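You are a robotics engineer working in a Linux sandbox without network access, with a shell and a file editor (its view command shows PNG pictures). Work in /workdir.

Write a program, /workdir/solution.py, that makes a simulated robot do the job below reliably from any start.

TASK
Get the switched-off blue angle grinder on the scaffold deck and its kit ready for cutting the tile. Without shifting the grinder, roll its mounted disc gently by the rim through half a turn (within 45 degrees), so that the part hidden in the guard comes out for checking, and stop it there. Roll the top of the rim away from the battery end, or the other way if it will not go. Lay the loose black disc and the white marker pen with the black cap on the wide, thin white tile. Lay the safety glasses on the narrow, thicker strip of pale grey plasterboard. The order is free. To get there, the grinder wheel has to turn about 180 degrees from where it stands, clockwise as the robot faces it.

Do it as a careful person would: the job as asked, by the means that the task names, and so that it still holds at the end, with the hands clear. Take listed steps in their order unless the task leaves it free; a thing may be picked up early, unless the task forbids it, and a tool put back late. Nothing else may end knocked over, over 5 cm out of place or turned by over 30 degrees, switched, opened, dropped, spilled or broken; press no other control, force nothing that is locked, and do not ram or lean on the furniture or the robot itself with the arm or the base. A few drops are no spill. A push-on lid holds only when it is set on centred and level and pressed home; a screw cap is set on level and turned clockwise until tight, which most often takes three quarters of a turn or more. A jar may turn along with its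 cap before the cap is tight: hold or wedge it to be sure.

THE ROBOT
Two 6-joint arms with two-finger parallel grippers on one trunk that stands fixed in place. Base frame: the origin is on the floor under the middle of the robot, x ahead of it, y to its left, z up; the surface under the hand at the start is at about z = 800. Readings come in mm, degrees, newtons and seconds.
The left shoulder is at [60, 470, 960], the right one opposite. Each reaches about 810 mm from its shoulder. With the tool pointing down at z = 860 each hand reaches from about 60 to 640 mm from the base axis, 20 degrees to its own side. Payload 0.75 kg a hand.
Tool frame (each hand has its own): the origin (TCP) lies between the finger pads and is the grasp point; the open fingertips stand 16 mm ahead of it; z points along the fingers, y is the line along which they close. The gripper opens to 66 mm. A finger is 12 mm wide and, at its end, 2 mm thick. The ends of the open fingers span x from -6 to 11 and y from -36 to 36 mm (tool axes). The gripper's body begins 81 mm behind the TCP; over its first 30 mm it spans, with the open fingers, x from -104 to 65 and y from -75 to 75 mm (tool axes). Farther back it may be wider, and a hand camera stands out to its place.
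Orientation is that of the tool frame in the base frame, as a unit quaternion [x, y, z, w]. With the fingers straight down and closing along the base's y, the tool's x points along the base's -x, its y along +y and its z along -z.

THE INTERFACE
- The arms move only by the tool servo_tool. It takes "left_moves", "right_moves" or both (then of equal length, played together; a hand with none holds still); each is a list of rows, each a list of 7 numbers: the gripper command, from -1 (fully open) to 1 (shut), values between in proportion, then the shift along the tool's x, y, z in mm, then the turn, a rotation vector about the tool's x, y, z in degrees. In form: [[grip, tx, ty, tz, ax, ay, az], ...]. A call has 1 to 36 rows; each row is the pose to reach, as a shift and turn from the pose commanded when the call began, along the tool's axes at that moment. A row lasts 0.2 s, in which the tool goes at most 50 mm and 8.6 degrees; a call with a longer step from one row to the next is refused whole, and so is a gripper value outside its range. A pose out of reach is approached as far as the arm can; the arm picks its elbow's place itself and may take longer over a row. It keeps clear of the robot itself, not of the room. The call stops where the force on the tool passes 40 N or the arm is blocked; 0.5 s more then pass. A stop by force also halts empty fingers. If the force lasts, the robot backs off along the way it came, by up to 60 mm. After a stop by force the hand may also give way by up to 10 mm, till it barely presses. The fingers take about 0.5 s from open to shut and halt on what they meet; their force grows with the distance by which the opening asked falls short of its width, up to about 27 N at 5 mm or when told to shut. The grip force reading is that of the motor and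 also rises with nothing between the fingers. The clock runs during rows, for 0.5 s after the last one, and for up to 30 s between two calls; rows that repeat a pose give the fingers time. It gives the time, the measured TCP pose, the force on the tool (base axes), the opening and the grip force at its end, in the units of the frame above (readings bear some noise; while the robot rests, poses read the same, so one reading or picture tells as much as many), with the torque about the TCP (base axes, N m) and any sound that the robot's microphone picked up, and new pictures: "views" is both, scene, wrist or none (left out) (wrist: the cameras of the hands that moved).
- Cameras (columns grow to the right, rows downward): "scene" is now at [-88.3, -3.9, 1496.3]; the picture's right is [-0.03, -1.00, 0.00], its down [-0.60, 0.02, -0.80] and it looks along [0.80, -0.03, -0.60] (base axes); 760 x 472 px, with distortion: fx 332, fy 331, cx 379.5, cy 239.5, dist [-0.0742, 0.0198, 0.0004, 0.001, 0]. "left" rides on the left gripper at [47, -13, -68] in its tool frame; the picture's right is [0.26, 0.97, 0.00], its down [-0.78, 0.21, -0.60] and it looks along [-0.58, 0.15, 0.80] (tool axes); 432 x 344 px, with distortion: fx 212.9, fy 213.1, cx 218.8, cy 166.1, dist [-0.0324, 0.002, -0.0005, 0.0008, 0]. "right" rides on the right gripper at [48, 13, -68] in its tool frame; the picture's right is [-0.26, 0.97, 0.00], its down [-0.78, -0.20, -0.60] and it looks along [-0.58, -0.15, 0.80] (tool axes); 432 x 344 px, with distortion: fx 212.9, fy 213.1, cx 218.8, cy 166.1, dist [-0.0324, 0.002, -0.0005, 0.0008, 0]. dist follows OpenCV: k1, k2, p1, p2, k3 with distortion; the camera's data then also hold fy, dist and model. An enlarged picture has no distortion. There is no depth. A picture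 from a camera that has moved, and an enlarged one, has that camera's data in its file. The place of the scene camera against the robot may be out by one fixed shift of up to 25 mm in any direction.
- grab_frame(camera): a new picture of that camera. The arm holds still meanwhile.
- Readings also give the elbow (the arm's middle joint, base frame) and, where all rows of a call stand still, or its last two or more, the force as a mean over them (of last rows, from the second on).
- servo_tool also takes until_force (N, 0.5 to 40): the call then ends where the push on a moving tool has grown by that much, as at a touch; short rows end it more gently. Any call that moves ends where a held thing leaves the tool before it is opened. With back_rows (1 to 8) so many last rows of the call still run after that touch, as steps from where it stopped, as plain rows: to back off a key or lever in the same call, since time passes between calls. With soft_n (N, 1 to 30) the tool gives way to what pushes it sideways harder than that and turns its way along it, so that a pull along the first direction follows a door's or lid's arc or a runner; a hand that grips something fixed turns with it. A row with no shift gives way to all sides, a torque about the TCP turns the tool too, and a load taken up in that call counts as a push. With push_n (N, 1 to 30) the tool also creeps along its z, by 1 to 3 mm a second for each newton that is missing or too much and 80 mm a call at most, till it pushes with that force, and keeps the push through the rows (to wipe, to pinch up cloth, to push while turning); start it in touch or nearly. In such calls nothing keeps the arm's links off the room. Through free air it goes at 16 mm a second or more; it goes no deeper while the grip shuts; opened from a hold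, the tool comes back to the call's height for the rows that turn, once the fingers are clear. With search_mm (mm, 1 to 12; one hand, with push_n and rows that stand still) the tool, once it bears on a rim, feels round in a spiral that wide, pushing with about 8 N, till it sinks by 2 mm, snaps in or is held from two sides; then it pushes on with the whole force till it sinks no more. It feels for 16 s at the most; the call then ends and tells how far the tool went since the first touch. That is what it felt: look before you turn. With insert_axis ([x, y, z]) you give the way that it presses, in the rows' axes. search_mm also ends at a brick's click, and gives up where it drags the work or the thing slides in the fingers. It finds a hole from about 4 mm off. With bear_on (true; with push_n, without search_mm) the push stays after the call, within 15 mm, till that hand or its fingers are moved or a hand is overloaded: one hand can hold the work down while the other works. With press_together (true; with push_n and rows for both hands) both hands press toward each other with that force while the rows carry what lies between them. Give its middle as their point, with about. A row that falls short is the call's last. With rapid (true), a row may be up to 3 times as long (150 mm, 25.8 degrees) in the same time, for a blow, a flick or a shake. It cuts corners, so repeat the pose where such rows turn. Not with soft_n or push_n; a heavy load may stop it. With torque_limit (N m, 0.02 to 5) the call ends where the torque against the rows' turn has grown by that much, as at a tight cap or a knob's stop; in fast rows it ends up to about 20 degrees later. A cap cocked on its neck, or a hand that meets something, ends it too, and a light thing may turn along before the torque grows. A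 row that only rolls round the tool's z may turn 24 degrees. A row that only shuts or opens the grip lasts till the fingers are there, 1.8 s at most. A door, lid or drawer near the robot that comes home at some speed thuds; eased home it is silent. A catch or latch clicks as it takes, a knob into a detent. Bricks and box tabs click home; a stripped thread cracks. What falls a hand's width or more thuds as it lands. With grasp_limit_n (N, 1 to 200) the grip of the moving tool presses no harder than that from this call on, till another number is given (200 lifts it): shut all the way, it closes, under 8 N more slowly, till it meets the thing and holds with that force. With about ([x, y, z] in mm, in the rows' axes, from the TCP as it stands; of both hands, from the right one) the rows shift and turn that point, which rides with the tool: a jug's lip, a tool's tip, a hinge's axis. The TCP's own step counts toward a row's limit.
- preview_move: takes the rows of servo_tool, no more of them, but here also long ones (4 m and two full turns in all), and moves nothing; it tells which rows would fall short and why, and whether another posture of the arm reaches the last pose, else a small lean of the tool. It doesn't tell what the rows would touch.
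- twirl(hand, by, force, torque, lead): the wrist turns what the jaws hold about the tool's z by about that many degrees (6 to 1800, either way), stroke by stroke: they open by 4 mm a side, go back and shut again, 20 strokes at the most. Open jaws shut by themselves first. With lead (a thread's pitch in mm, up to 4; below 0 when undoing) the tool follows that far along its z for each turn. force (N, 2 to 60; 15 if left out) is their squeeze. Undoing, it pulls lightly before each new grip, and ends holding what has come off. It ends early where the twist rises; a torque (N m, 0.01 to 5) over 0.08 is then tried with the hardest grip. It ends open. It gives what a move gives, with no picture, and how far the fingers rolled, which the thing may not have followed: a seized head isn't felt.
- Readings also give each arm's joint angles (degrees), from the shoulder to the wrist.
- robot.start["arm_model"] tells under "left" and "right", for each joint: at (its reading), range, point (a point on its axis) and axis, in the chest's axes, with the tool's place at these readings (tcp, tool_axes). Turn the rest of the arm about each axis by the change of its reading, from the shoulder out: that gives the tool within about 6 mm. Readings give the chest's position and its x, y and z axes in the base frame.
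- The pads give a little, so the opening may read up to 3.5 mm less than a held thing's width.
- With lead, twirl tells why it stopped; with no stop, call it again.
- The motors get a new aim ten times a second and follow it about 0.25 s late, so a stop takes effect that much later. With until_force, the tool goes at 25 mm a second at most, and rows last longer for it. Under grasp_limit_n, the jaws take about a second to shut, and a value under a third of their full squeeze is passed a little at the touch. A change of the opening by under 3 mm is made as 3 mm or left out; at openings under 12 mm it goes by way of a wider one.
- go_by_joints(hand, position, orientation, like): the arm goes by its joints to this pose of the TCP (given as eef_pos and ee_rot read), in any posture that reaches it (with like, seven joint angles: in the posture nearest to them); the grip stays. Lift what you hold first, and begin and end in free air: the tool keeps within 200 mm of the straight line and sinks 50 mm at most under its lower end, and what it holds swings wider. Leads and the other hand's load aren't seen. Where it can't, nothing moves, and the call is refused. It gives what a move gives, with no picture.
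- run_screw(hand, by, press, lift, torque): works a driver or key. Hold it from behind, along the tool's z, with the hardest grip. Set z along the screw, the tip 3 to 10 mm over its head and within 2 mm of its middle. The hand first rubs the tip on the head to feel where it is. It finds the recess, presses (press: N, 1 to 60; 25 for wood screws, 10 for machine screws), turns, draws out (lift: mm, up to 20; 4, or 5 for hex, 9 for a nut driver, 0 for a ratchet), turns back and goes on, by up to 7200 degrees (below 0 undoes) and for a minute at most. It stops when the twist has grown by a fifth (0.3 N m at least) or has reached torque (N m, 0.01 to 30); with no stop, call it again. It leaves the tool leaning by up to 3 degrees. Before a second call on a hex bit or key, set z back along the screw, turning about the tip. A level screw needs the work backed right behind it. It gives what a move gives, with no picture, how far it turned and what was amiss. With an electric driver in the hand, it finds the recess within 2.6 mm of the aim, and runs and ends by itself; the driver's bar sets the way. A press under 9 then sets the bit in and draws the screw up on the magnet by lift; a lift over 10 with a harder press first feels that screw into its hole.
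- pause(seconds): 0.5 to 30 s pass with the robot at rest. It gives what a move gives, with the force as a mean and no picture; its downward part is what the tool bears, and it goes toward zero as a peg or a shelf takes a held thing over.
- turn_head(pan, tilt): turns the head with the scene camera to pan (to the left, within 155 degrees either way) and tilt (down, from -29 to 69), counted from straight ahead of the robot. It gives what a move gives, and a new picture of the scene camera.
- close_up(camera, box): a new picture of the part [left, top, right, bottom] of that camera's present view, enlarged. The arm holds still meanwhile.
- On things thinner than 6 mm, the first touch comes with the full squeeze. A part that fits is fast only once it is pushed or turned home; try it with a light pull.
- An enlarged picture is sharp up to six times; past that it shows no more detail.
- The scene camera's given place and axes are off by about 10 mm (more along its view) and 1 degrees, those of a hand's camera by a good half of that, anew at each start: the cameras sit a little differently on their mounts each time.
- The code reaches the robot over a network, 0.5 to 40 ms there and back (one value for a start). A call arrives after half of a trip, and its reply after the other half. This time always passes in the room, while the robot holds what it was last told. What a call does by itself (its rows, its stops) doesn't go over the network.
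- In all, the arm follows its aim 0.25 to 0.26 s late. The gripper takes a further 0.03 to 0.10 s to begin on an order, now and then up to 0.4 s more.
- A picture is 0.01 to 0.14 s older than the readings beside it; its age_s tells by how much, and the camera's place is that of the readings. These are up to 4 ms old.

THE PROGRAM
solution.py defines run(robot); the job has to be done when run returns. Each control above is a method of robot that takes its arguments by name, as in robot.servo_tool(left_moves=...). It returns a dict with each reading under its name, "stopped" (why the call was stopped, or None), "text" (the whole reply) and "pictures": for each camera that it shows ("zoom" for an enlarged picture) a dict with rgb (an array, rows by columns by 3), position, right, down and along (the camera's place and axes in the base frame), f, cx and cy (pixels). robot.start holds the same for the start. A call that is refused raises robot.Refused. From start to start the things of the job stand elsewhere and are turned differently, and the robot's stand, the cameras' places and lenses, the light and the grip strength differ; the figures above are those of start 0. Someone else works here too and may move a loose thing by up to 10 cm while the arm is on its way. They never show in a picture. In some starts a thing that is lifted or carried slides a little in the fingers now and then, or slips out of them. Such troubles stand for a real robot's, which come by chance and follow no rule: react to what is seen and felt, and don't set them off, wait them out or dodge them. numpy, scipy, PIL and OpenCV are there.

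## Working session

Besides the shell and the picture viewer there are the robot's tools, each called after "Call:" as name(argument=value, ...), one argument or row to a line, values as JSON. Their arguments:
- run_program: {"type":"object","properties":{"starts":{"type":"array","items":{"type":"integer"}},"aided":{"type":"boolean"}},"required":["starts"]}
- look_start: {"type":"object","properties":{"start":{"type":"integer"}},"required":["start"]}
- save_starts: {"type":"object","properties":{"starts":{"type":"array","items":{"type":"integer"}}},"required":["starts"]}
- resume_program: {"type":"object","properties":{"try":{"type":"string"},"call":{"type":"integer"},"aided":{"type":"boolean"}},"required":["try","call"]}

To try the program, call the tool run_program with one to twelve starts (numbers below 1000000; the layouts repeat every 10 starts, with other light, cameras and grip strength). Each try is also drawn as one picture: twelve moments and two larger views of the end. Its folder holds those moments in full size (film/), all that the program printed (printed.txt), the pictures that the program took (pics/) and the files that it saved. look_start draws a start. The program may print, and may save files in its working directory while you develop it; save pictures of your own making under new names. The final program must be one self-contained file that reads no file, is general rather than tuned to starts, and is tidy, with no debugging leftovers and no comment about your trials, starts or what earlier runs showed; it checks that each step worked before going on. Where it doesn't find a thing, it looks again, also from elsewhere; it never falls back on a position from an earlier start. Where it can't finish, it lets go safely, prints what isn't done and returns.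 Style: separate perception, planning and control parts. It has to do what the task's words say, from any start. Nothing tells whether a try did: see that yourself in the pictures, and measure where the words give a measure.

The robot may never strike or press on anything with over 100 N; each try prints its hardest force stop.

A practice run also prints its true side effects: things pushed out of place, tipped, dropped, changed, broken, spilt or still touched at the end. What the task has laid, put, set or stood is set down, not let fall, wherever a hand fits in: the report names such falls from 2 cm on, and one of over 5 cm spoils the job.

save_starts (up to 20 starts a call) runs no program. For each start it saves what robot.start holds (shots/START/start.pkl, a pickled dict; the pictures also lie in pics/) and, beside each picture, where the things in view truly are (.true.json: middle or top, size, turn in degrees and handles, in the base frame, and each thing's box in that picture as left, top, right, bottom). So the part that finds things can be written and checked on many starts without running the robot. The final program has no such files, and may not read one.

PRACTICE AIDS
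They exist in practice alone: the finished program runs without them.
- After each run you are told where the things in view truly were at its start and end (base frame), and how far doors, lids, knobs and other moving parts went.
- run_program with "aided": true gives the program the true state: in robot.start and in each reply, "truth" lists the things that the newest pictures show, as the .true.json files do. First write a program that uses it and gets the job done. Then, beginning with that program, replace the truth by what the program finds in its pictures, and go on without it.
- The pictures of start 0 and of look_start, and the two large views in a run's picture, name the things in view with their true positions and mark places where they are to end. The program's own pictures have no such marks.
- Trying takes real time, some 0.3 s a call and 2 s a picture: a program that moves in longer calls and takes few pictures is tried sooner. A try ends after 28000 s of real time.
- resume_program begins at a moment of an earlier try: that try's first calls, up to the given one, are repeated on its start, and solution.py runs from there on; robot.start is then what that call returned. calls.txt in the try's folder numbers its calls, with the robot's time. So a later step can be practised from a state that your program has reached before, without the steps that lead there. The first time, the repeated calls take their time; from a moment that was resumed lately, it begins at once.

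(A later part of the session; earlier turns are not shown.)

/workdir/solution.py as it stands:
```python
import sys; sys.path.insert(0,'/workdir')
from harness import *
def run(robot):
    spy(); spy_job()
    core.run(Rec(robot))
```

Call:
run_program(
  starts=[300,301,302,303,304,305,306,307,308,309,310,313],
  aided=true,
)

```text
start 300: the program ran to its end; ended at 424 s after 220 calls; force stops 0; side effects: none; picture: runs/027_start300/film.png
truly, at the start (base frame, mm): grinder wheel middle [485.0, -198.0, 851.0], turned to -0.0 degrees (shut 0.0, open 360.0); grinding disc middle [572.0, -327.0, 803.0], turned 30.0 degrees; wall tile middle [426.0, -17.0, 803.0], turned 87.0 degrees; marker pen middle [646.0, -134.0, 809.0], turned 36.0 degrees; safety glasses middle [366.0, 325.0, 813.0], turned 83.0 degrees; plasterboard strip middle [673.0, 128.0, 810.0], turned -122.0 degrees; angle grinder switch middle [394.0, -298.0, 877.0], turned to -0.0 degrees (shut 0.0, open 60.0); angle grinder middle [396.0, -317.0, 836.0], turned 67.0 degrees; steel square middle [660.0, 36.0, 802.0], turned -22.0 degrees; battery pack middle [336.0, -423.0, 845.0], turned 67.0 degrees; pack A catch middle [316.0, -472.0, 844.0], turned to -0.0 degrees (shut 0.0, open 28.0)
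truly, at the end (base frame, mm): grinder wheel middle [484.0, -197.0, 851.0], turned to 193.2 degrees (shut 0.0, open 360.0); grinding disc middle [399.0, 1.0, 810.0], turned -68.0 degrees; wall tile middle [428.0, -17.0, 803.0], turned 87.0 degrees; marker pen middle [492.0, -29.0, 816.0], turned 87.0 degrees; safety glasses middle [662.0, 138.0, 829.0], turned 57.0 degrees; plasterboard strip middle [673.0, 128.0, 810.0], turned -122.0 degrees; pack A catch middle [316.0, -472.0, 844.0], turned to -0.0 degrees (shut 0.0, open 28.0); battery pack middle [336.0, -423.0, 845.0], turned 67.0 degrees; angle grinder switch middle [394.0, -298.0, 877.0], turned to -0.0 degrees (shut 0.0, open 60.0); angle grinder middle [396.0, -317.0, 836.0], turned 67.0 degrees; cordless screwdriver chuck middle [596.0, 578.0, 824.0], turned to -0.0 degrees (shut 0.0, open 360.0); long stud offcut middle [514.0, 763.0, 815.0], turned -89.0 degrees; screwdriver direction switch middle [668.0, 531.0, 855.0], turned to -0.0 degrees (shut 0.0, open 60.0)
truly, parts that move: grinder wheel turns from 0 (shut) to 360 (open) degrees: -0 at the start, -0 to 193.2 on the way, 193.2 at the end; angle grinder switch turns from 0 (shut) to 60 (open) degrees: -0 at the start, -0 to -0 on the way, -0 at the end; pack A catch turns from 0 (shut) to 28 (open) degrees: -0 at the start, -0 to -0 on the way, -0 at the end; cordless screwdriver chuck turns from 0 (shut) to 360 (open) degrees: -0 at the start, -0 to -0 on the way, -0 at the end; screwdriver direction switch turns from 0 (shut) to 60 (open) degrees: -0 at the start, -0 to -0 on the way, -0 at the end
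Done: all three things are laid, and the wheel has turned by 182 degrees.

start 301: the program ran to its end; ended at 437 s after 224 calls; force stops 0; side effects: none; picture: runs/027_start301/film.png
truly, at the start (base frame, mm): grinder wheel middle [435.0, -198.0, 851.0], turned to -0.0 degrees (shut 0.0, open 360.0); grinding disc middle [522.0, -327.0, 803.0], turned 30.0 degrees; wall tile middle [371.0, 37.0, 803.0], turned 112.0 degrees; marker pen middle [544.0, -171.0, 809.0], turned -101.0 degrees; safety glasses middle [398.0, 261.0, 813.0], turned -178.0 degrees; plasterboard strip middle [623.0, 128.0, 810.0], turned -122.0 degrees; angle grinder switch middle [344.0, -298.0, 877.0], turned to -0.0 degrees (shut 0.0, open 60.0); angle grinder middle [346.0, -317.0, 836.0], turned 67.0 degrees; battery pack middle [286.0, -423.0, 845.0], turned 67.0 degrees; steel square middle [610.0, 36.0, 802.0], turned -22.0 degrees; pack A catch middle [266.0, -472.0, 844.0], turned to -0.0 degrees (shut 0.0, open 28.0); tape measure middle [655.0, -354.0, 818.0], turned -40.0 degrees
truly, at the end (base frame, mm): grinder wheel middle [435.0, -198.0, 851.0], turned to 190.5 degrees (shut 0.0, open 360.0); grinding disc middle [336.0, 38.0, 810.0], turned -32.0 degrees; wall tile middle [370.0, 36.0, 803.0], turned 112.0 degrees; marker pen middle [423.0, 64.0, 816.0], turned -69.0 degrees; safety glasses middle [611.0, 131.0, 829.0], turned 62.0 degrees; plasterboard strip middle [623.0, 128.0, 810.0], turned -122.0 degrees; pack A catch middle [266.0, -471.0, 844.0], turned to -0.0 degrees (shut 0.0, open 28.0); battery pack middle [286.0, -423.0, 845.0], turned 67.0 degrees; angle grinder switch middle [345.0, -298.0, 877.0], turned to -0.0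 degrees (shut 0.0, open 60.0); cordless screwdriver chuck middle [546.0, 578.0, 824.0], turned to -0.0 degrees (shut 0.0, open 360.0); angle grinder middle [347.0, -317.0, 836.0], turned 67.0 degrees; screwdriver direction switch middle [618.0, 531.0, 855.0], turned to -0.0 degrees (shut 0.0, open 60.0); long stud offcut middle [464.0, 763.0, 815.0], turned -89.0 degrees; cordless screwdriver run button middle [625.0, 557.0, 824.0], slid to -0.0 (shut 0.0, open 4.0); cordless screwdriver middle [644.0, 543.0, 824.0], turned 144.0 degrees; carpenter pencil middle [630.0, -600.0, 803.0], turned 0.0 degrees
truly, parts that move: grinder wheel turns from 0 (shut) to 360 (open) degrees: -0 at the start, -0.4 to 190.5 on the way, 190.5 at the end; angle grinder switch turns from 0 (shut) to 60 (open) degrees: -0 at the start, -0 to -0 on the way, -0 at the end; pack A catch turns from 0 (shut) to 28 (open) degrees: -0 at the start, -0 to -0 on the way, -0 at the end; cordless screwdriver chuck turns from 0 (shut) to 360 (open) degrees: -0 at the start, -0 to -0 on the way, -0 at the end; screwdriver direction switch turns from 0 (shut) to 60 (open) degrees: -0 at the start, -0 to -0 on the way, -0 at the end; cordless screwdriver run button slides from 0 (shut) to 4 (open) mm: -0 at the start, -0 to -0 on the way, -0 at the end
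Done: all three things are laid, and the wheel has turned by 179 degrees.

start 302: the program ran to its end; ended at 421 s after 223 calls; force stops 0; side effects: none; picture: runs/027_start302/film.png
truly, at the start (base frame, mm): grinder wheel middle [435.0, -148.0, 851.0], turned to -0.0 degrees (shut 0.0, open 360.0); grinding disc middle [522.0, -277.0, 803.0], turned 30.0 degrees; wall tile middle [362.0, 92.0, 803.0], turned 106.0 degrees; marker pen middle [560.0, -66.0, 809.0], turned -36.0 degrees; safety glasses middle [373.0, 349.0, 813.0], turned 118.0 degrees; plasterboard strip middle [623.0, 178.0, 810.0], turned -122.0 degrees; angle grinder switch middle [344.0, -248.0, 877.0], turned to -0.0 degrees (shut 0.0, open 60.0); angle grinder middle [346.0, -267.0, 836.0], turned 67.0 degrees; battery pack middle [286.0, -373.0, 845.0], turned 67.0 degrees; steel square middle [610.0, 86.0, 802.0], turned -22.0 degrees; pack A catch middle [266.0, -422.0, 844.0], turned to -0.0 degrees (shut 0.0, open 28.0)
truly, at the end (base frame, mm): grinder wheel middle [436.0, -148.0, 851.0], turned to 187.2 degrees (shut 0.0, open 360.0); grinding disc middle [338.0, 67.0, 810.0], turned -41.0 degrees; wall tile middle [362.0, 92.0, 803.0], turned 106.0 degrees; marker pen middle [431.0, 109.0, 816.0], turned -73.0 degrees; safety glasses middle [613.0, 186.0, 829.0], turned 58.0 degrees; plasterboard strip middle [623.0, 178.0, 810.0], turned -122.0 degrees; pack A catch middle [266.0, -421.0, 844.0], turned to -0.0 degrees (shut 0.0, open 28.0); battery pack middle [287.0, -373.0, 845.0], turned 67.0 degrees; angle grinder switch middle [345.0, -248.0, 877.0], turned to -0.0 degrees (shut 0.0, open 60.0); cordless screwdriver chuck middle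 [546.0, 628.0, 824.0], turned to -0.0 degrees (shut 0.0, open 360.0); screwdriver direction switch middle [618.0, 581.0, 855.0], turned to -0.0 degrees (shut 0.0, open 60.0); angle grinder middle [347.0, -267.0, 836.0], turned 67.0 degrees; long stud offcut middle [464.0, 813.0, 815.0], turned -89.0 degrees; carpenter pencil middle [630.0, -550.0, 803.0], turned 0.0 degrees; cordless screwdriver middle [644.0, 593.0, 824.0], turned 144.0 degrees
truly, parts that move: grinder wheel turns from 0 (shut) to 360 (open) degrees: -0 at the start, -0.5 to 187.2 on the way, 187.2 at the end; angle grinder switch turns from 0 (shut) to 60 (open) degrees: -0 at the start, -0 to -0 on the way, -0 at the end; pack A catch turns from 0 (shut) to 28 (open) degrees: -0 at the start, -0 to -0 on the way, -0 at the end; cordless screwdriver chuck turns from 0 (shut) to 360 (open) degrees: -0 at the start, -0 to -0 on the way, -0 at the end; screwdriver direction switch turns from 0 (shut) to 60 (open) degrees: -0 at the start, -0 to -0 on the way, -0 at the end
Done: all three things are laid, and the wheel has turned by 179 degrees.

start 303: the program ran to its end; ended at 431 s after 224 calls; force stops 0; side effects: none; picture: runs/027_start303/film.png
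truly, at the start (base frame, mm): grinder wheel middle [485.0, -198.0, 851.0], turned to -0.0 degrees (shut 0.0, open 360.0); grinding disc middle [572.0, -327.0, 803.0], turned 30.0 degrees; wall tile middle [407.0, -32.0, 803.0], turned 95.0 degrees; marker pen middle [626.0, -63.0, 809.0], turned -155.0 degrees; safety glasses middle [464.0, 259.0, 813.0], turned -45.0 degrees; plasterboard strip middle [673.0, 128.0, 810.0], turned -122.0 degrees; angle grinder switch middle [394.0, -298.0, 877.0], turned to -0.0 degrees (shut 0.0, open 60.0); angle grinder middle [396.0, -317.0, 836.0], turned 67.0 degrees; battery pack middle [336.0, -423.0, 845.0], turned 67.0 degrees; pack A catch middle [316.0, -472.0, 844.0], turned to -0.0 degrees (shut 0.0, open 28.0); steel square middle [660.0, 36.0, 802.0], turned -22.0 degrees; tape measure middle [705.0, -354.0, 818.0], turned -40.0 degrees
truly, at the end (base frame, mm): grinder wheel middle [485.0, -198.0, 851.0], turned to 181.2 degrees (shut 0.0, open 360.0); grinding disc middle [375.0, -17.0, 810.0], turned 127.0 degrees; wall tile middle [409.0, -31.0, 803.0], turned 94.0 degrees; marker pen middle [480.0, -25.0, 816.0], turned -86.0 degrees; safety glasses middle [665.0, 135.0, 829.0], turned 55.0 degrees; plasterboard strip middle [673.0, 128.0, 810.0], turned -122.0 degrees; pack A catch middle [316.0, -472.0, 844.0], turned to -0.0 degrees (shut 0.0, open 28.0); battery pack middle [336.0, -423.0, 845.0], turned 67.0 degrees; angle grinder switch middle [395.0, -298.0, 877.0], turned to -0.0 degrees (shut 0.0, open 60.0); angle grinder middle [396.0, -317.0, 836.0], turned 67.0 degrees; cordless screwdriver chuck middle [596.0, 578.0, 824.0], turned to -0.0 degrees (shut 0.0, open 360.0); long stud offcut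 middle [514.0, 763.0, 815.0], turned -89.0 degrees; screwdriver direction switch middle [668.0, 531.0, 855.0], turned to -0.0 degrees (shut 0.0, open 60.0)
truly, parts that move: grinder wheel turns from 0 (shut) to 360 (open) degrees: -0 at the start, -0.4 to 181.2 on the way, 181.2 at the end; angle grinder switch turns from 0 (shut) to 60 (open) degrees: -0 at the start, -0 to -0 on the way, -0 at the end; pack A catch turns from 0 (shut) to 28 (open) degrees: -0 at the start, -0 to -0 on the way, -0 at the end; cordless screwdriver chuck turns from 0 (shut) to 360 (open) degrees: -0 at the start, -0 to -0 on the way, -0 at the end; screwdriver direction switch turns from 0 (shut) to 60 (open) degrees: -0 at the start, -0 to -0 on the way, -0 at the end
Done: all three things are laid, and the wheel has turned by 181 degrees.

start 304: the program ran to its end; ended at 467 s after 236 calls; force stops 0; side effects: none; picture: runs/027_start304/film.png
truly, at the start (base frame, mm): grinder wheel middle [435.0, -248.0, 851.0], turned to -0.0 degrees (shut 0.0, open 360.0); grinding disc middle [522.0, -377.0, 803.0], turned 30.0 degrees; wall tile middle [384.0, 0.0, 803.0], turned -2.0 degrees; marker pen middle [636.0, -109.0, 809.0], turned -162.0 degrees; safety glasses middle [371.0, 262.0, 813.0], turned 99.0 degrees; plasterboard strip middle [623.0, 78.0, 810.0], turned -122.0 degrees; angle grinder switch middle [344.0, -348.0, 877.0], turned to -0.0 degrees (shut 0.0, open 60.0); angle grinder middle [346.0, -367.0, 836.0], turned 67.0 degrees; battery pack middle [286.0, -473.0, 845.0], turned 67.0 degrees; pack A catch middle [266.0, -522.0, 844.0], turned to -0.0 degrees (shut 0.0, open 28.0); tape measure middle [655.0, -404.0, 818.0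], turned -40.0 degrees; steel square middle [610.0, -14.0, 802.0], turned -22.0 degrees
truly, at the end (base frame, mm): grinder wheel middle [435.0, -248.0, 851.0], turned to 178.8 degrees (shut 0.0, open 360.0); grinding disc middle [380.0, 35.0, 810.0], turned 169.0 degrees; wall tile middle [383.0, -2.0, 803.0], turned -1.0 degrees; marker pen middle [368.0, -69.0, 816.0], turned 179.0 degrees; safety glasses middle [617.0, 85.0, 829.0], turned 56.0 degrees; plasterboard strip middle [623.0, 78.0, 810.0], turned -122.0 degrees; pack A catch middle [266.0, -522.0, 844.0], turned to -0.0 degrees (shut 0.0, open 28.0); battery pack middle [286.0, -473.0, 845.0], turned 67.0 degrees; angle grinder switch middle [345.0, -348.0, 877.0], turned to -0.0 degrees (shut 0.0, open 60.0); angle grinder middle [346.0, -367.0, 836.0], turned 67.0 degrees; cordless screwdriver chuck middle [546.0, 528.0, 824.0], turned to -0.0 degrees (shut 0.0, open 360.0); long stud offcut middle [464.0, 713.0, 815.0], turned -89.0 degrees; screwdriver direction switch middle [618.0, 481.0, 855.0], turned to -0.0 degrees (shut 0.0, open 60.0); cordless screwdriver run button middle [625.0, 507.0, 824.0], slid to -0.0 (shut 0.0, open 4.0); carpenter pencil middle [630.0, -650.0, 803.0], turned 0.0 degrees; cordless screwdriver middle [644.0, 493.0, 824.0], turned 144.0 degrees
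truly, parts that move: grinder wheel turns from 0 (shut) to 360 (open) degrees: -0 at the start, -0.1 to 178.8 on the way, 178.8 at the end; angle grinder switch turns from 0 (shut) to 60 (open) degrees: -0 at the start, -0 to -0 on the way, -0 at the end; pack A catch turns from 0 (shut) to 28 (open) degrees: -0 at the start, -0 to -0 on the way, -0 at the end; cordless screwdriver chuck turns from 0 (shut) to 360 (open) degrees: -0 at the start, -0 to -0 on the way, -0 at the end; screwdriver direction switch turns from 0 (shut) to 60 (open) degrees: -0 at the start, -0 to -0 on the way, -0 at the end; cordless screwdriver run button slides from 0 (shut) to 4 (open) mm: -0 at the start, -0 to -0 on the way, -0 at the end
Setback: the hand's camera does not show the loose disc at the expected place.
Done: all three things are laid, and the wheel has turned by 178 degrees.

start 305: the program ran to its end; ended at 472 s after 239 calls; force stops 0; side effects: none; picture: runs/027_start305/film.png
truly, at the start (base frame, mm): grinder wheel middle [485.0, -148.0, 851.0], turned to -0.0 degrees (shut 0.0, open 360.0); grinding disc middle [572.0, -277.0, 803.0], turned 30.0 degrees; wall tile middle [412.0, 116.0, 803.0], turned -85.0 degrees; marker pen middle [647.0, -111.0, 809.0], turned 37.0 degrees; safety glasses middle [417.0, 320.0, 813.0], turned 124.0 degrees; plasterboard strip middle [673.0, 178.0, 810.0], turned -122.0 degrees; angle grinder switch middle [394.0, -248.0, 877.0], turned to -0.0 degrees (shut 0.0, open 60.0); angle grinder middle [396.0, -267.0, 836.0], turned 67.0 degrees; battery pack middle [336.0, -373.0, 845.0], turned 67.0 degrees; pack A catch middle [316.0, -422.0, 844.0], turned to -0.0 degrees (shut 0.0, open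 28.0)
truly, at the end (base frame, mm): grinder wheel middle [485.0, -148.0, 851.0], turned to 182.3 degrees (shut 0.0, open 360.0); grinding disc middle [380.0, 97.0, 810.0], turned 78.0 degrees; wall tile middle [409.0, 116.0, 803.0], turned -85.0 degrees; marker pen middle [474.0, 121.0, 816.0], turned 96.0 degrees; safety glasses middle [666.0, 183.0, 829.0], turned 57.0 degrees; plasterboard strip middle [673.0, 178.0, 810.0], turned -122.0 degrees; pack A catch middle [316.0, -422.0, 844.0], turned to -0.0 degrees (shut 0.0, open 28.0); battery pack middle [336.0, -373.0, 845.0], turned 67.0 degrees; angle grinder switch middle [395.0, -248.0, 877.0], turned to -0.0 degrees (shut 0.0, open 60.0); cordless screwdriver chuck middle [596.0, 628.0, 824.0], turned to -0.0 degrees (shut 0.0, open 360.0); angle grinder middle [396.0, -267.0, 836.0], turned 67.0 degrees; long stud offcut middle [514.0, 813.0, 815.0], turned -89.0 degrees; screwdriver direction switch middle [668.0, 581.0, 855.0], turned to -0.0 degrees (shut 0.0, open 60.0)
truly, parts that move: grinder wheel turns from 0 (shut) to 360 (open) degrees: -0 at the start, -0.4 to 182.3 on the way, 182.3 at the end; angle grinder switch turns from 0 (shut) to 60 (open) degrees: -0 at the start, -0 to -0 on the way, -0 at the end; pack A catch turns from 0 (shut) to 28 (open) degrees: -0 at the start, -0 to -0 on the way, -0 at the end; cordless screwdriver chuck turns from 0 (shut) to 360 (open) degrees: -0 at the start, -0 to -0 on the way, -0 at the end; screwdriver direction switch turns from 0 (shut) to 60 (open) degrees: -0 at the start, -0 to -0 on the way, -0 at the end
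Setback: the hand's camera does not show the loose disc at the expected place.
Done: all three things are laid, and the wheel has turned by 178 degrees.

start 306: the program ran to its end; ended at 455 s after 237 calls; force stops 0; side effects: none; picture: runs/027_start306/film.png
truly, at the start (base frame, mm): grinder wheel middle [435.0, -98.0, 851.0], turned to -0.0 degrees (shut 0.0, open 360.0); grinding disc middle [522.0, -227.0, 803.0], turned 30.0 degrees; wall tile middle [354.0, 133.0, 803.0], turned -95.0 degrees; marker pen middle [574.0, 23.0, 809.0], turned 43.0 degrees; safety glasses middle [362.0, 343.0, 813.0], turned -54.0 degrees; plasterboard strip middle [623.0, 228.0, 810.0], turned -122.0 degrees; angle grinder switch middle [344.0, -198.0, 877.0], turned to -0.0 degrees (shut 0.0, open 60.0); angle grinder middle [346.0, -217.0, 836.0], turned 67.0 degrees; battery pack middle [286.0, -323.0, 845.0], turned 67.0 degrees; pack A catch middle [266.0, -372.0, 844.0], turned to -0.0 degrees (shut 0.0, open 28.0); tape measure middle [655.0, -254.0, 818.0], turned -40.0 degrees; steel square middle [610.0, 136.0, 802.0], turned -22.0 degrees
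truly, at the end (base frame, mm): grinder wheel middle [435.0, -98.0, 851.0], turned to 179.5 degrees (shut 0.0, open 360.0); grinding disc middle [320.0, 118.0, 810.0], turned -55.0 degrees; wall tile middle [352.0, 133.0, 803.0], turned -95.0 degrees; marker pen middle [423.0, 119.0, 816.0], turned 84.0 degrees; safety glasses middle [615.0, 235.0, 829.0], turned 55.0 degrees; plasterboard strip middle [623.0, 228.0, 810.0], turned -122.0 degrees; pack A catch middle [266.0, -372.0, 844.0], turned to -0.0 degrees (shut 0.0, open 28.0); battery pack middle [286.0, -323.0, 845.0], turned 67.0 degrees; cordless screwdriver chuck middle [546.0, 678.0, 824.0], turned to -0.0 degrees (shut 0.0, open 360.0); angle grinder switch middle [345.0, -198.0, 877.0], turned to -0.0 degrees (shut 0.0, open 60.0); screwdriver direction switch middle [618.0, 631.0, 855.0], turned to -0.0 degrees (shut 0.0, open 60.0); carpenter pencil middle [630.0, -500.0, 803.0], turned 0.0 degrees; angle grinder middle [346.0, -217.0, 836.0], turned 67.0 degrees; cordless screwdriver middle [644.0, 643.0, 824.0], turned 144.0 degrees; long stud offcut middle [464.0, 863.0, 815.0], turned -89.0 degrees
truly, parts that move: grinder wheel turns from 0 (shut) to 360 (open) degrees: -0 at the start, -0.2 to 179.5 on the way, 179.5 at the end; angle grinder switch turns from 0 (shut) to 60 (open) degrees: -0 at the start, -0 to -0 on the way, -0 at the end; pack A catch turns from 0 (shut) to 28 (open) degrees: -0 at the start, -0 to -0 on the way, -0 at the end; cordless screwdriver chuck turns from 0 (shut) to 360 (open) degrees: -0 at the start, -0 to -0 on the way, -0 at the end; screwdriver direction switch turns from 0 (shut) to 60 (open) degrees: -0 at the start, -0 to -0 on the way, -0 at the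 end
Done: all three things are laid, and the wheel has turned by 176 degrees.

start 307: the program ran to its end; ended at 498 s after 258 calls; force stops 0; side effects: none; picture: runs/027_start307/film.png
truly, at the start (base frame, mm): grinder wheel middle [435.0, -198.0, 851.0], turned to -0.0 degrees (shut 0.0, open 360.0); grinding disc middle [522.0, -327.0, 803.0], turned 30.0 degrees; wall tile middle [359.0, 5.0, 803.0], turned 11.0 degrees; marker pen middle [595.0, -166.0, 809.0], turned 14.0 degrees; safety glasses middle [333.0, 276.0, 813.0], turned 122.0 degrees; plasterboard strip middle [623.0, 128.0, 810.0], turned -122.0 degrees; angle grinder switch middle [344.0, -298.0, 877.0], turned to -0.0 degrees (shut 0.0, open 60.0); angle grinder middle [346.0, -317.0, 836.0], turned 67.0 degrees; battery pack middle [286.0, -423.0, 845.0], turned 67.0 degrees; pack A catch middle [266.0, -472.0, 844.0], turned to -0.0 degrees (shut 0.0, open 28.0); steel square middle [610.0, 36.0, 802.0], turned -22.0 degrees; tape measure middle [655.0, -354.0, 818.0], turned -40.0 degrees
truly, at the end (base frame, mm): grinder wheel middle [436.0, -198.0, 851.0], turned to 184.1 degrees (shut 0.0, open 360.0); grinding disc middle [353.0, 37.0, 810.0], turned 29.0 degrees; wall tile middle [359.0, 5.0, 803.0], turned 11.0 degrees; marker pen middle [376.0, -57.0, 816.0], turned -169.0 degrees; safety glasses middle [612.0, 130.0, 829.0], turned 57.0 degrees; plasterboard strip middle [623.0, 128.0, 810.0], turned -122.0 degrees; pack A catch middle [266.0, -471.0, 844.0], turned to -0.0 degrees (shut 0.0, open 28.0); battery pack middle [287.0, -423.0, 845.0], turned 66.0 degrees; angle grinder switch middle [346.0, -299.0, 877.0], turned to -0.0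 degrees (shut 0.0, open 60.0); cordless screwdriver chuck middle [546.0, 578.0, 824.0], turned to -0.0 degrees (shut 0.0, open 360.0); angle grinder middle [347.0, -318.0, 836.0], turned 66.0 degrees; long stud offcut middle [464.0, 763.0, 815.0], turned -89.0 degrees; screwdriver direction switch middle [618.0, 531.0, 855.0], turned to -0.0 degrees (shut 0.0, open 60.0); cordless screwdriver run button middle [625.0, 557.0, 824.0], slid to -0.0 (shut 0.0, open 4.0); carpenter pencil middle [630.0, -600.0, 803.0], turned 0.0 degrees; cordless screwdriver middle [644.0, 543.0, 824.0], turned 144.0 degrees
truly, parts that move: grinder wheel turns from 0 (shut) to 360 (open) degrees: -0 at the start, -0.4 to 184.1 on the way, 184.1 at the end; angle grinder switch turns from 0 (shut) to 60 (open) degrees: -0 at the start, -0 to -0 on the way, -0 at the end; pack A catch turns from 0 (shut) to 28 (open) degrees: -0 at the start, -0 to -0 on the way, -0 at the end; cordless screwdriver chuck turns from 0 (shut) to 360 (open) degrees: -0 at the start, -0 to -0 on the way, -0 at the end; screwdriver direction switch turns from 0 (shut) to 60 (open) degrees: -0 at the start, -0 to -0 on the way, -0 at the end; cordless screwdriver run button slides from 0 (shut) to 4 (open) mm: -0 at the start, -0 to -0 on the way, -0 at the end
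Setback: the right arm stopped in row 1 (right hand): the held thing left the tool; the commanded pose is now the measured one.
Done: all three things are laid, and the wheel has turned by 177 degrees.

start 308: the program ran to its end; ended at 419 s after 223 calls; force stops 0; side effects: none; picture: runs/027_start308/film.png
truly, at the start (base frame, mm): grinder wheel middle [485.0, -148.0, 851.0], turned to -0.0 degrees (shut 0.0, open 360.0); grinding disc middle [572.0, -277.0, 803.0], turned 30.0 degrees; wall tile middle [413.0, 95.0, 803.0], turned 6.0 degrees; marker pen middle [593.0, -16.0, 809.0], turned 21.0 degrees; safety glasses middle [386.0, 303.0, 813.0], turned 107.0 degrees; plasterboard strip middle [673.0, 178.0, 810.0], turned -122.0 degrees; vice screw middle [692.0, -920.0, 853.0], turned to -0.0 degrees (shut 0.0, open 360.0); steel square middle [660.0, 86.0, 802.0], turned -22.0 degrees; pack A catch middle [316.0, -422.0, 844.0], turned to -0.0 degrees (shut 0.0, open 28.0); carpenter pencil middle [680.0, -550.0, 803.0], turned 0.0 degrees; battery pack middle [336.0, -373.0, 845.0], turned 67.0 degrees; vice jaw middle [795.0, -920.0, 874.0], slid to -0.0 (shut 0.0, open 44.0)
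truly, at the end (base frame, mm): grinder wheel middle [485.0, -148.0, 851.0], turned to 181.0 degrees (shut 0.0, open 360.0); grinding disc middle [403.0, 61.0, 810.0], turned 35.0 degrees; wall tile middle [415.0, 96.0, 803.0], turned 6.0 degrees; marker pen middle [403.0, 155.0, 816.0], turned 21.0 degrees; safety glasses middle [665.0, 182.0, 829.0], turned 56.0 degrees; plasterboard strip middle [673.0, 178.0, 810.0], turned -122.0 degrees; pack A catch middle [316.0, -421.0, 844.0], turned to -0.0 degrees (shut 0.0, open 28.0); battery pack middle [336.0, -373.0, 845.0], turned 67.0 degrees; angle grinder switch middle [395.0, -248.0, 877.0], turned to -0.0 degrees (shut 0.0, open 60.0); cordless screwdriver chuck middle [596.0, 628.0, 824.0], turned to -0.0 degrees (shut 0.0, open 360.0); angle grinder middle [396.0, -267.0, 836.0], turned 67.0 degrees; screwdriver direction switch middle [668.0, 581.0, 855.0], turned to -0.0 degrees (shut 0.0, open 60.0); long stud offcut middle [514.0, 813.0, 815.0], turned -89.0 degrees
truly, parts that move: grinder wheel turns from 0 (shut) to 360 (open) degrees: -0 at the start, -0.1 to 181 on the way, 181 at the end; vice screw turns from 0 (shut) to 360 (open) degrees: -0 at the start, -0 to -0 on the way, -0 at the end; pack A catch turns from 0 (shut) to 28 (open) degrees: -0 at the start, -0 to -0 on the way, -0 at the end; vice jaw slides from 0 (shut) to 44 (open) mm: -0 at the start, -0 to -0 on the way, -0 at the end; cordless screwdriver chuck turns from 0 (shut) to 360 (open) degrees: -0 at the start, -0 to -0 on the way, -0 at the end; screwdriver direction switch turns from 0 (shut) to 60 (open) degrees: -0 at the start, -0 to -0 on the way, -0 at the end; angle grinder switch turns from 0 (shut) to 60 (open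) degrees: -0 at the start, -0 to -0 on the way, -0 at the end
Done: all three things are laid, and the wheel has turned by 179 degrees.

start 309: the program ran to its end; ended at 433 s after 224 calls; force stops 0; side effects: none; picture: runs/027_start309/film.png
truly, at the start (base frame, mm): grinder wheel middle [435.0, -148.0, 851.0], turned to -0.0 degrees (shut 0.0, open 360.0); grinding disc middle [522.0, -277.0, 803.0], turned 30.0 degrees; wall tile middle [369.0, 81.0, 803.0], turned -105.0 degrees; marker pen middle [619.0, -55.0, 809.0], turned 152.0 degrees; safety glasses middle [373.0, 295.0, 813.0], turned 137.0 degrees; plasterboard strip middle [623.0, 178.0, 810.0], turned -122.0 degrees; angle grinder switch middle [344.0, -248.0, 877.0], turned to -0.0 degrees (shut 0.0, open 60.0); angle grinder middle [346.0, -267.0, 836.0], turned 67.0 degrees; battery pack middle [286.0, -373.0, 845.0], turned 67.0 degrees; pack A catch middle [266.0, -422.0, 844.0], turned to -0.0 degrees (shut 0.0, open 28.0); steel square middle [610.0, 86.0, 802.0], turned -22.0 degrees; tape measure middle [655.0, -304.0, 818.0], turned -40.0 degrees
truly, at the end (base frame, mm): grinder wheel middle [435.0, -148.0, 851.0], turned to 186.7 degrees (shut 0.0, open 360.0); grinding disc middle [337.0, 75.0, 810.0], turned -46.0 degrees; wall tile middle [372.0, 83.0, 803.0], turned -105.0 degrees; marker pen middle [442.0, 66.0, 816.0], turned -105.0 degrees; safety glasses middle [613.0, 181.0, 829.0], turned 62.0 degrees; plasterboard strip middle [623.0, 178.0, 810.0], turned -122.0 degrees; pack A catch middle [266.0, -422.0, 844.0], turned to -0.0 degrees (shut 0.0, open 28.0); battery pack middle [286.0, -373.0, 845.0], turned 67.0 degrees; angle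 grinder switch middle [344.0, -248.0, 877.0], turned to -0.0 degrees (shut 0.0, open 60.0); cordless screwdriver chuck middle [546.0, 628.0, 824.0], turned to -0.0 degrees (shut 0.0, open 360.0); angle grinder middle [346.0, -267.0, 836.0], turned 67.0 degrees; screwdriver direction switch middle [618.0, 581.0, 855.0], turned to -0.0 degrees (shut 0.0, open 60.0); long stud offcut middle [464.0, 813.0, 815.0], turned -89.0 degrees; carpenter pencil middle [630.0, -550.0, 803.0], turned 0.0 degrees
truly, parts that move: grinder wheel turns from 0 (shut) to 360 (open) degrees: -0 at the start, -0 to 186.7 on the way, 186.7 at the end; angle grinder switch turns from 0 (shut) to 60 (open) degrees: -0 at the start, -0 to -0 on the way, -0 at the end; pack A catch turns from 0 (shut) to 28 (open) degrees: -0 at the start, -0 to -0 on the way, -0 at the end; cordless screwdriver chuck turns from 0 (shut) to 360 (open) degrees: -0 at the start, -0 to -0 on the way, -0 at the end; screwdriver direction switch turns from 0 (shut) to 60 (open) degrees: -0 at the start, -0 to -0 on the way, -0 at the end
Done: all three things are laid, and the wheel has turned by 179 degrees.

start 310: the program ran to its end; ended at 464 s after 235 calls; force stops 0; side effects: none; picture: runs/027_start310/film.png
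truly, at the start (base frame, mm): grinder wheel middle [485.0, -198.0, 851.0], turned to -0.0 degrees (shut 0.0, open 360.0); grinding disc middle [572.0, -327.0, 803.0], turned 30.0 degrees; wall tile middle [426.0, -17.0, 803.0], turned 87.0 degrees; marker pen middle [646.0, -134.0, 809.0], turned 36.0 degrees; safety glasses middle [366.0, 325.0, 813.0], turned 83.0 degrees; plasterboard strip middle [673.0, 128.0, 810.0], turned -122.0 degrees; pack A catch middle [316.0, -472.0, 844.0], turned to -0.0 degrees (shut 0.0, open 28.0); battery pack middle [336.0, -423.0, 845.0], turned 67.0 degrees
truly, at the end (base frame, mm): grinder wheel middle [485.0, -198.0, 851.0], turned to 184.1 degrees (shut 0.0, open 360.0); grinding disc middle [400.0, -14.0, 810.0], turned 123.0 degrees; wall tile middle [429.0, -17.0, 803.0], turned 87.0 degrees; marker pen middle [495.0, -30.0, 816.0], turned 87.0 degrees; safety glasses middle [667.0, 130.0, 829.0], turned 56.0 degrees; plasterboard strip middle [673.0, 128.0, 810.0], turned -122.0 degrees; pack A catch middle [315.0, -471.0, 844.0], turned to -0.0 degrees (shut 0.0, open 28.0); battery pack middle [336.0, -423.0, 845.0], turned 67.0 degrees; angle grinder switch middle [395.0, -298.0, 877.0], turned to -0.0 degrees (shut 0.0, open 60.0); angle grinder middle [396.0, -317.0, 836.0], turned 67.0 degrees; cordless screwdriver chuck middle [596.0, 578.0, 824.0], turned to -0.0 degrees (shut 0.0, open 360.0); long stud offcut middle [514.0, 763.0, 815.0], turned -89.0 degrees; screwdriver direction switch middle [668.0, 531.0, 855.0], turned to -0.0 degrees (shut 0.0, open 60.0)
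truly, parts that move: grinder wheel turns from 0 (shut) to 360 (open) degrees: -0 at the start, -1.1 to 184.1 on the way, 184.1 at the end; pack A catch turns from 0 (shut) to 28 (open) degrees: -0 at the start, -0 to -0 on the way, -0 at the end; cordless screwdriver chuck turns from 0 (shut) to 360 (open) degrees: -0 at the start, -0 to -0 on the way, -0 at the end; screwdriver direction switch turns from 0 (shut) to 60 (open) degrees: -0 at the start, -0 to -0 on the way, -0 at the end; angle grinder switch turns from 0 (shut) to 60 (open) degrees: -0 at the start, -0 to -0 on the way, -0 at the end
Setback: the hand's camera does not show the loose disc at the expected place.
Done: all three things are laid, and the wheel has turned by 178 degrees.

start 313: the program ran to its end; ended at 440 s after 231 calls; force stops 0; side effects: none; picture: runs/027_start313/film.png
truly, at the start (base frame, mm): grinder wheel middle [485.0, -198.0, 851.0], turned to -0.0 degrees (shut 0.0, open 360.0); grinding disc middle [572.0, -327.0, 803.0], turned 30.0 degrees; wall tile middle [407.0, -32.0, 803.0], turned 95.0 degrees; marker pen middle [626.0, -63.0, 809.0], turned -155.0 degrees; safety glasses middle [464.0, 259.0, 813.0], turned -45.0 degrees; plasterboard strip middle [673.0, 128.0, 810.0], turned -122.0 degrees; angle grinder switch middle [394.0, -298.0, 877.0], turned to -0.0 degrees (shut 0.0, open 60.0); angle grinder middle [396.0, -317.0, 836.0], turned 67.0 degrees; battery pack middle [336.0, -423.0, 845.0], turned 67.0 degrees; pack A catch middle [316.0, -472.0, 844.0], turned to -0.0 degrees (shut 0.0, open 28.0); steel square middle [660.0, 36.0, 802.0], turned -22.0 degrees; tape measure middle [705.0, -354.0, 818.0], turned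 -40.0 degrees
truly, at the end (base frame, mm): grinder wheel middle [485.0, -198.0, 851.0], turned to 191.8 degrees (shut 0.0, open 360.0); grinding disc middle [372.0, -38.0, 810.0], turned -137.0 degrees; wall tile middle [408.0, -35.0, 803.0], turned 95.0 degrees; marker pen middle [474.0, -26.0, 816.0], turned -86.0 degrees; safety glasses middle [669.0, 135.0, 829.0], turned 55.0 degrees; plasterboard strip middle [673.0, 128.0, 810.0], turned -122.0 degrees; pack A catch middle [316.0, -472.0, 844.0], turned to -0.0 degrees (shut 0.0, open 28.0); battery pack middle [337.0, -423.0, 845.0], turned 67.0 degrees; angle grinder switch middle [395.0, -298.0, 877.0], turned to -0.0 degrees (shut 0.0, open 60.0); angle grinder middle [396.0, -317.0, 836.0], turned 67.0 degrees; cordless screwdriver chuck middle [596.0, 578.0, 824.0], turned to -0.0 degrees (shut 0.0, open 360.0); long stud offcut middle [514.0, 763.0, 815.0], turned -89.0 degrees; screwdriver direction switch middle [668.0, 531.0, 855.0], turned to -0.0 degrees (shut 0.0, open 60.0)
truly, parts that move: grinder wheel turns from 0 (shut) to 360 (open) degrees: -0 at the start, -0.2 to 191.8 on the way, 191.8 at the end; angle grinder switch turns from 0 (shut) to 60 (open) degrees: -0 at the start, -0 to -0 on the way, -0 at the end; pack A catch turns from 0 (shut) to 28 (open) degrees: -0 at the start, -0 to -0 on the way, -0 at the end; cordless screwdriver chuck turns from 0 (shut) to 360 (open) degrees: -0 at the start, -0 to -0 on the way, -0 at the end; screwdriver direction switch turns from 0 (shut) to 60 (open) degrees: -0 at the start, -0 to -0 on the way, -0 at the end
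Done: all three things are laid, and the wheel has turned by 178 degrees.
```

```bash
cd /workdir; cp core.py solution.py; cmp solution.py tmp/solution_026.py && echo same-as-026
```

```text
same-as-026
```

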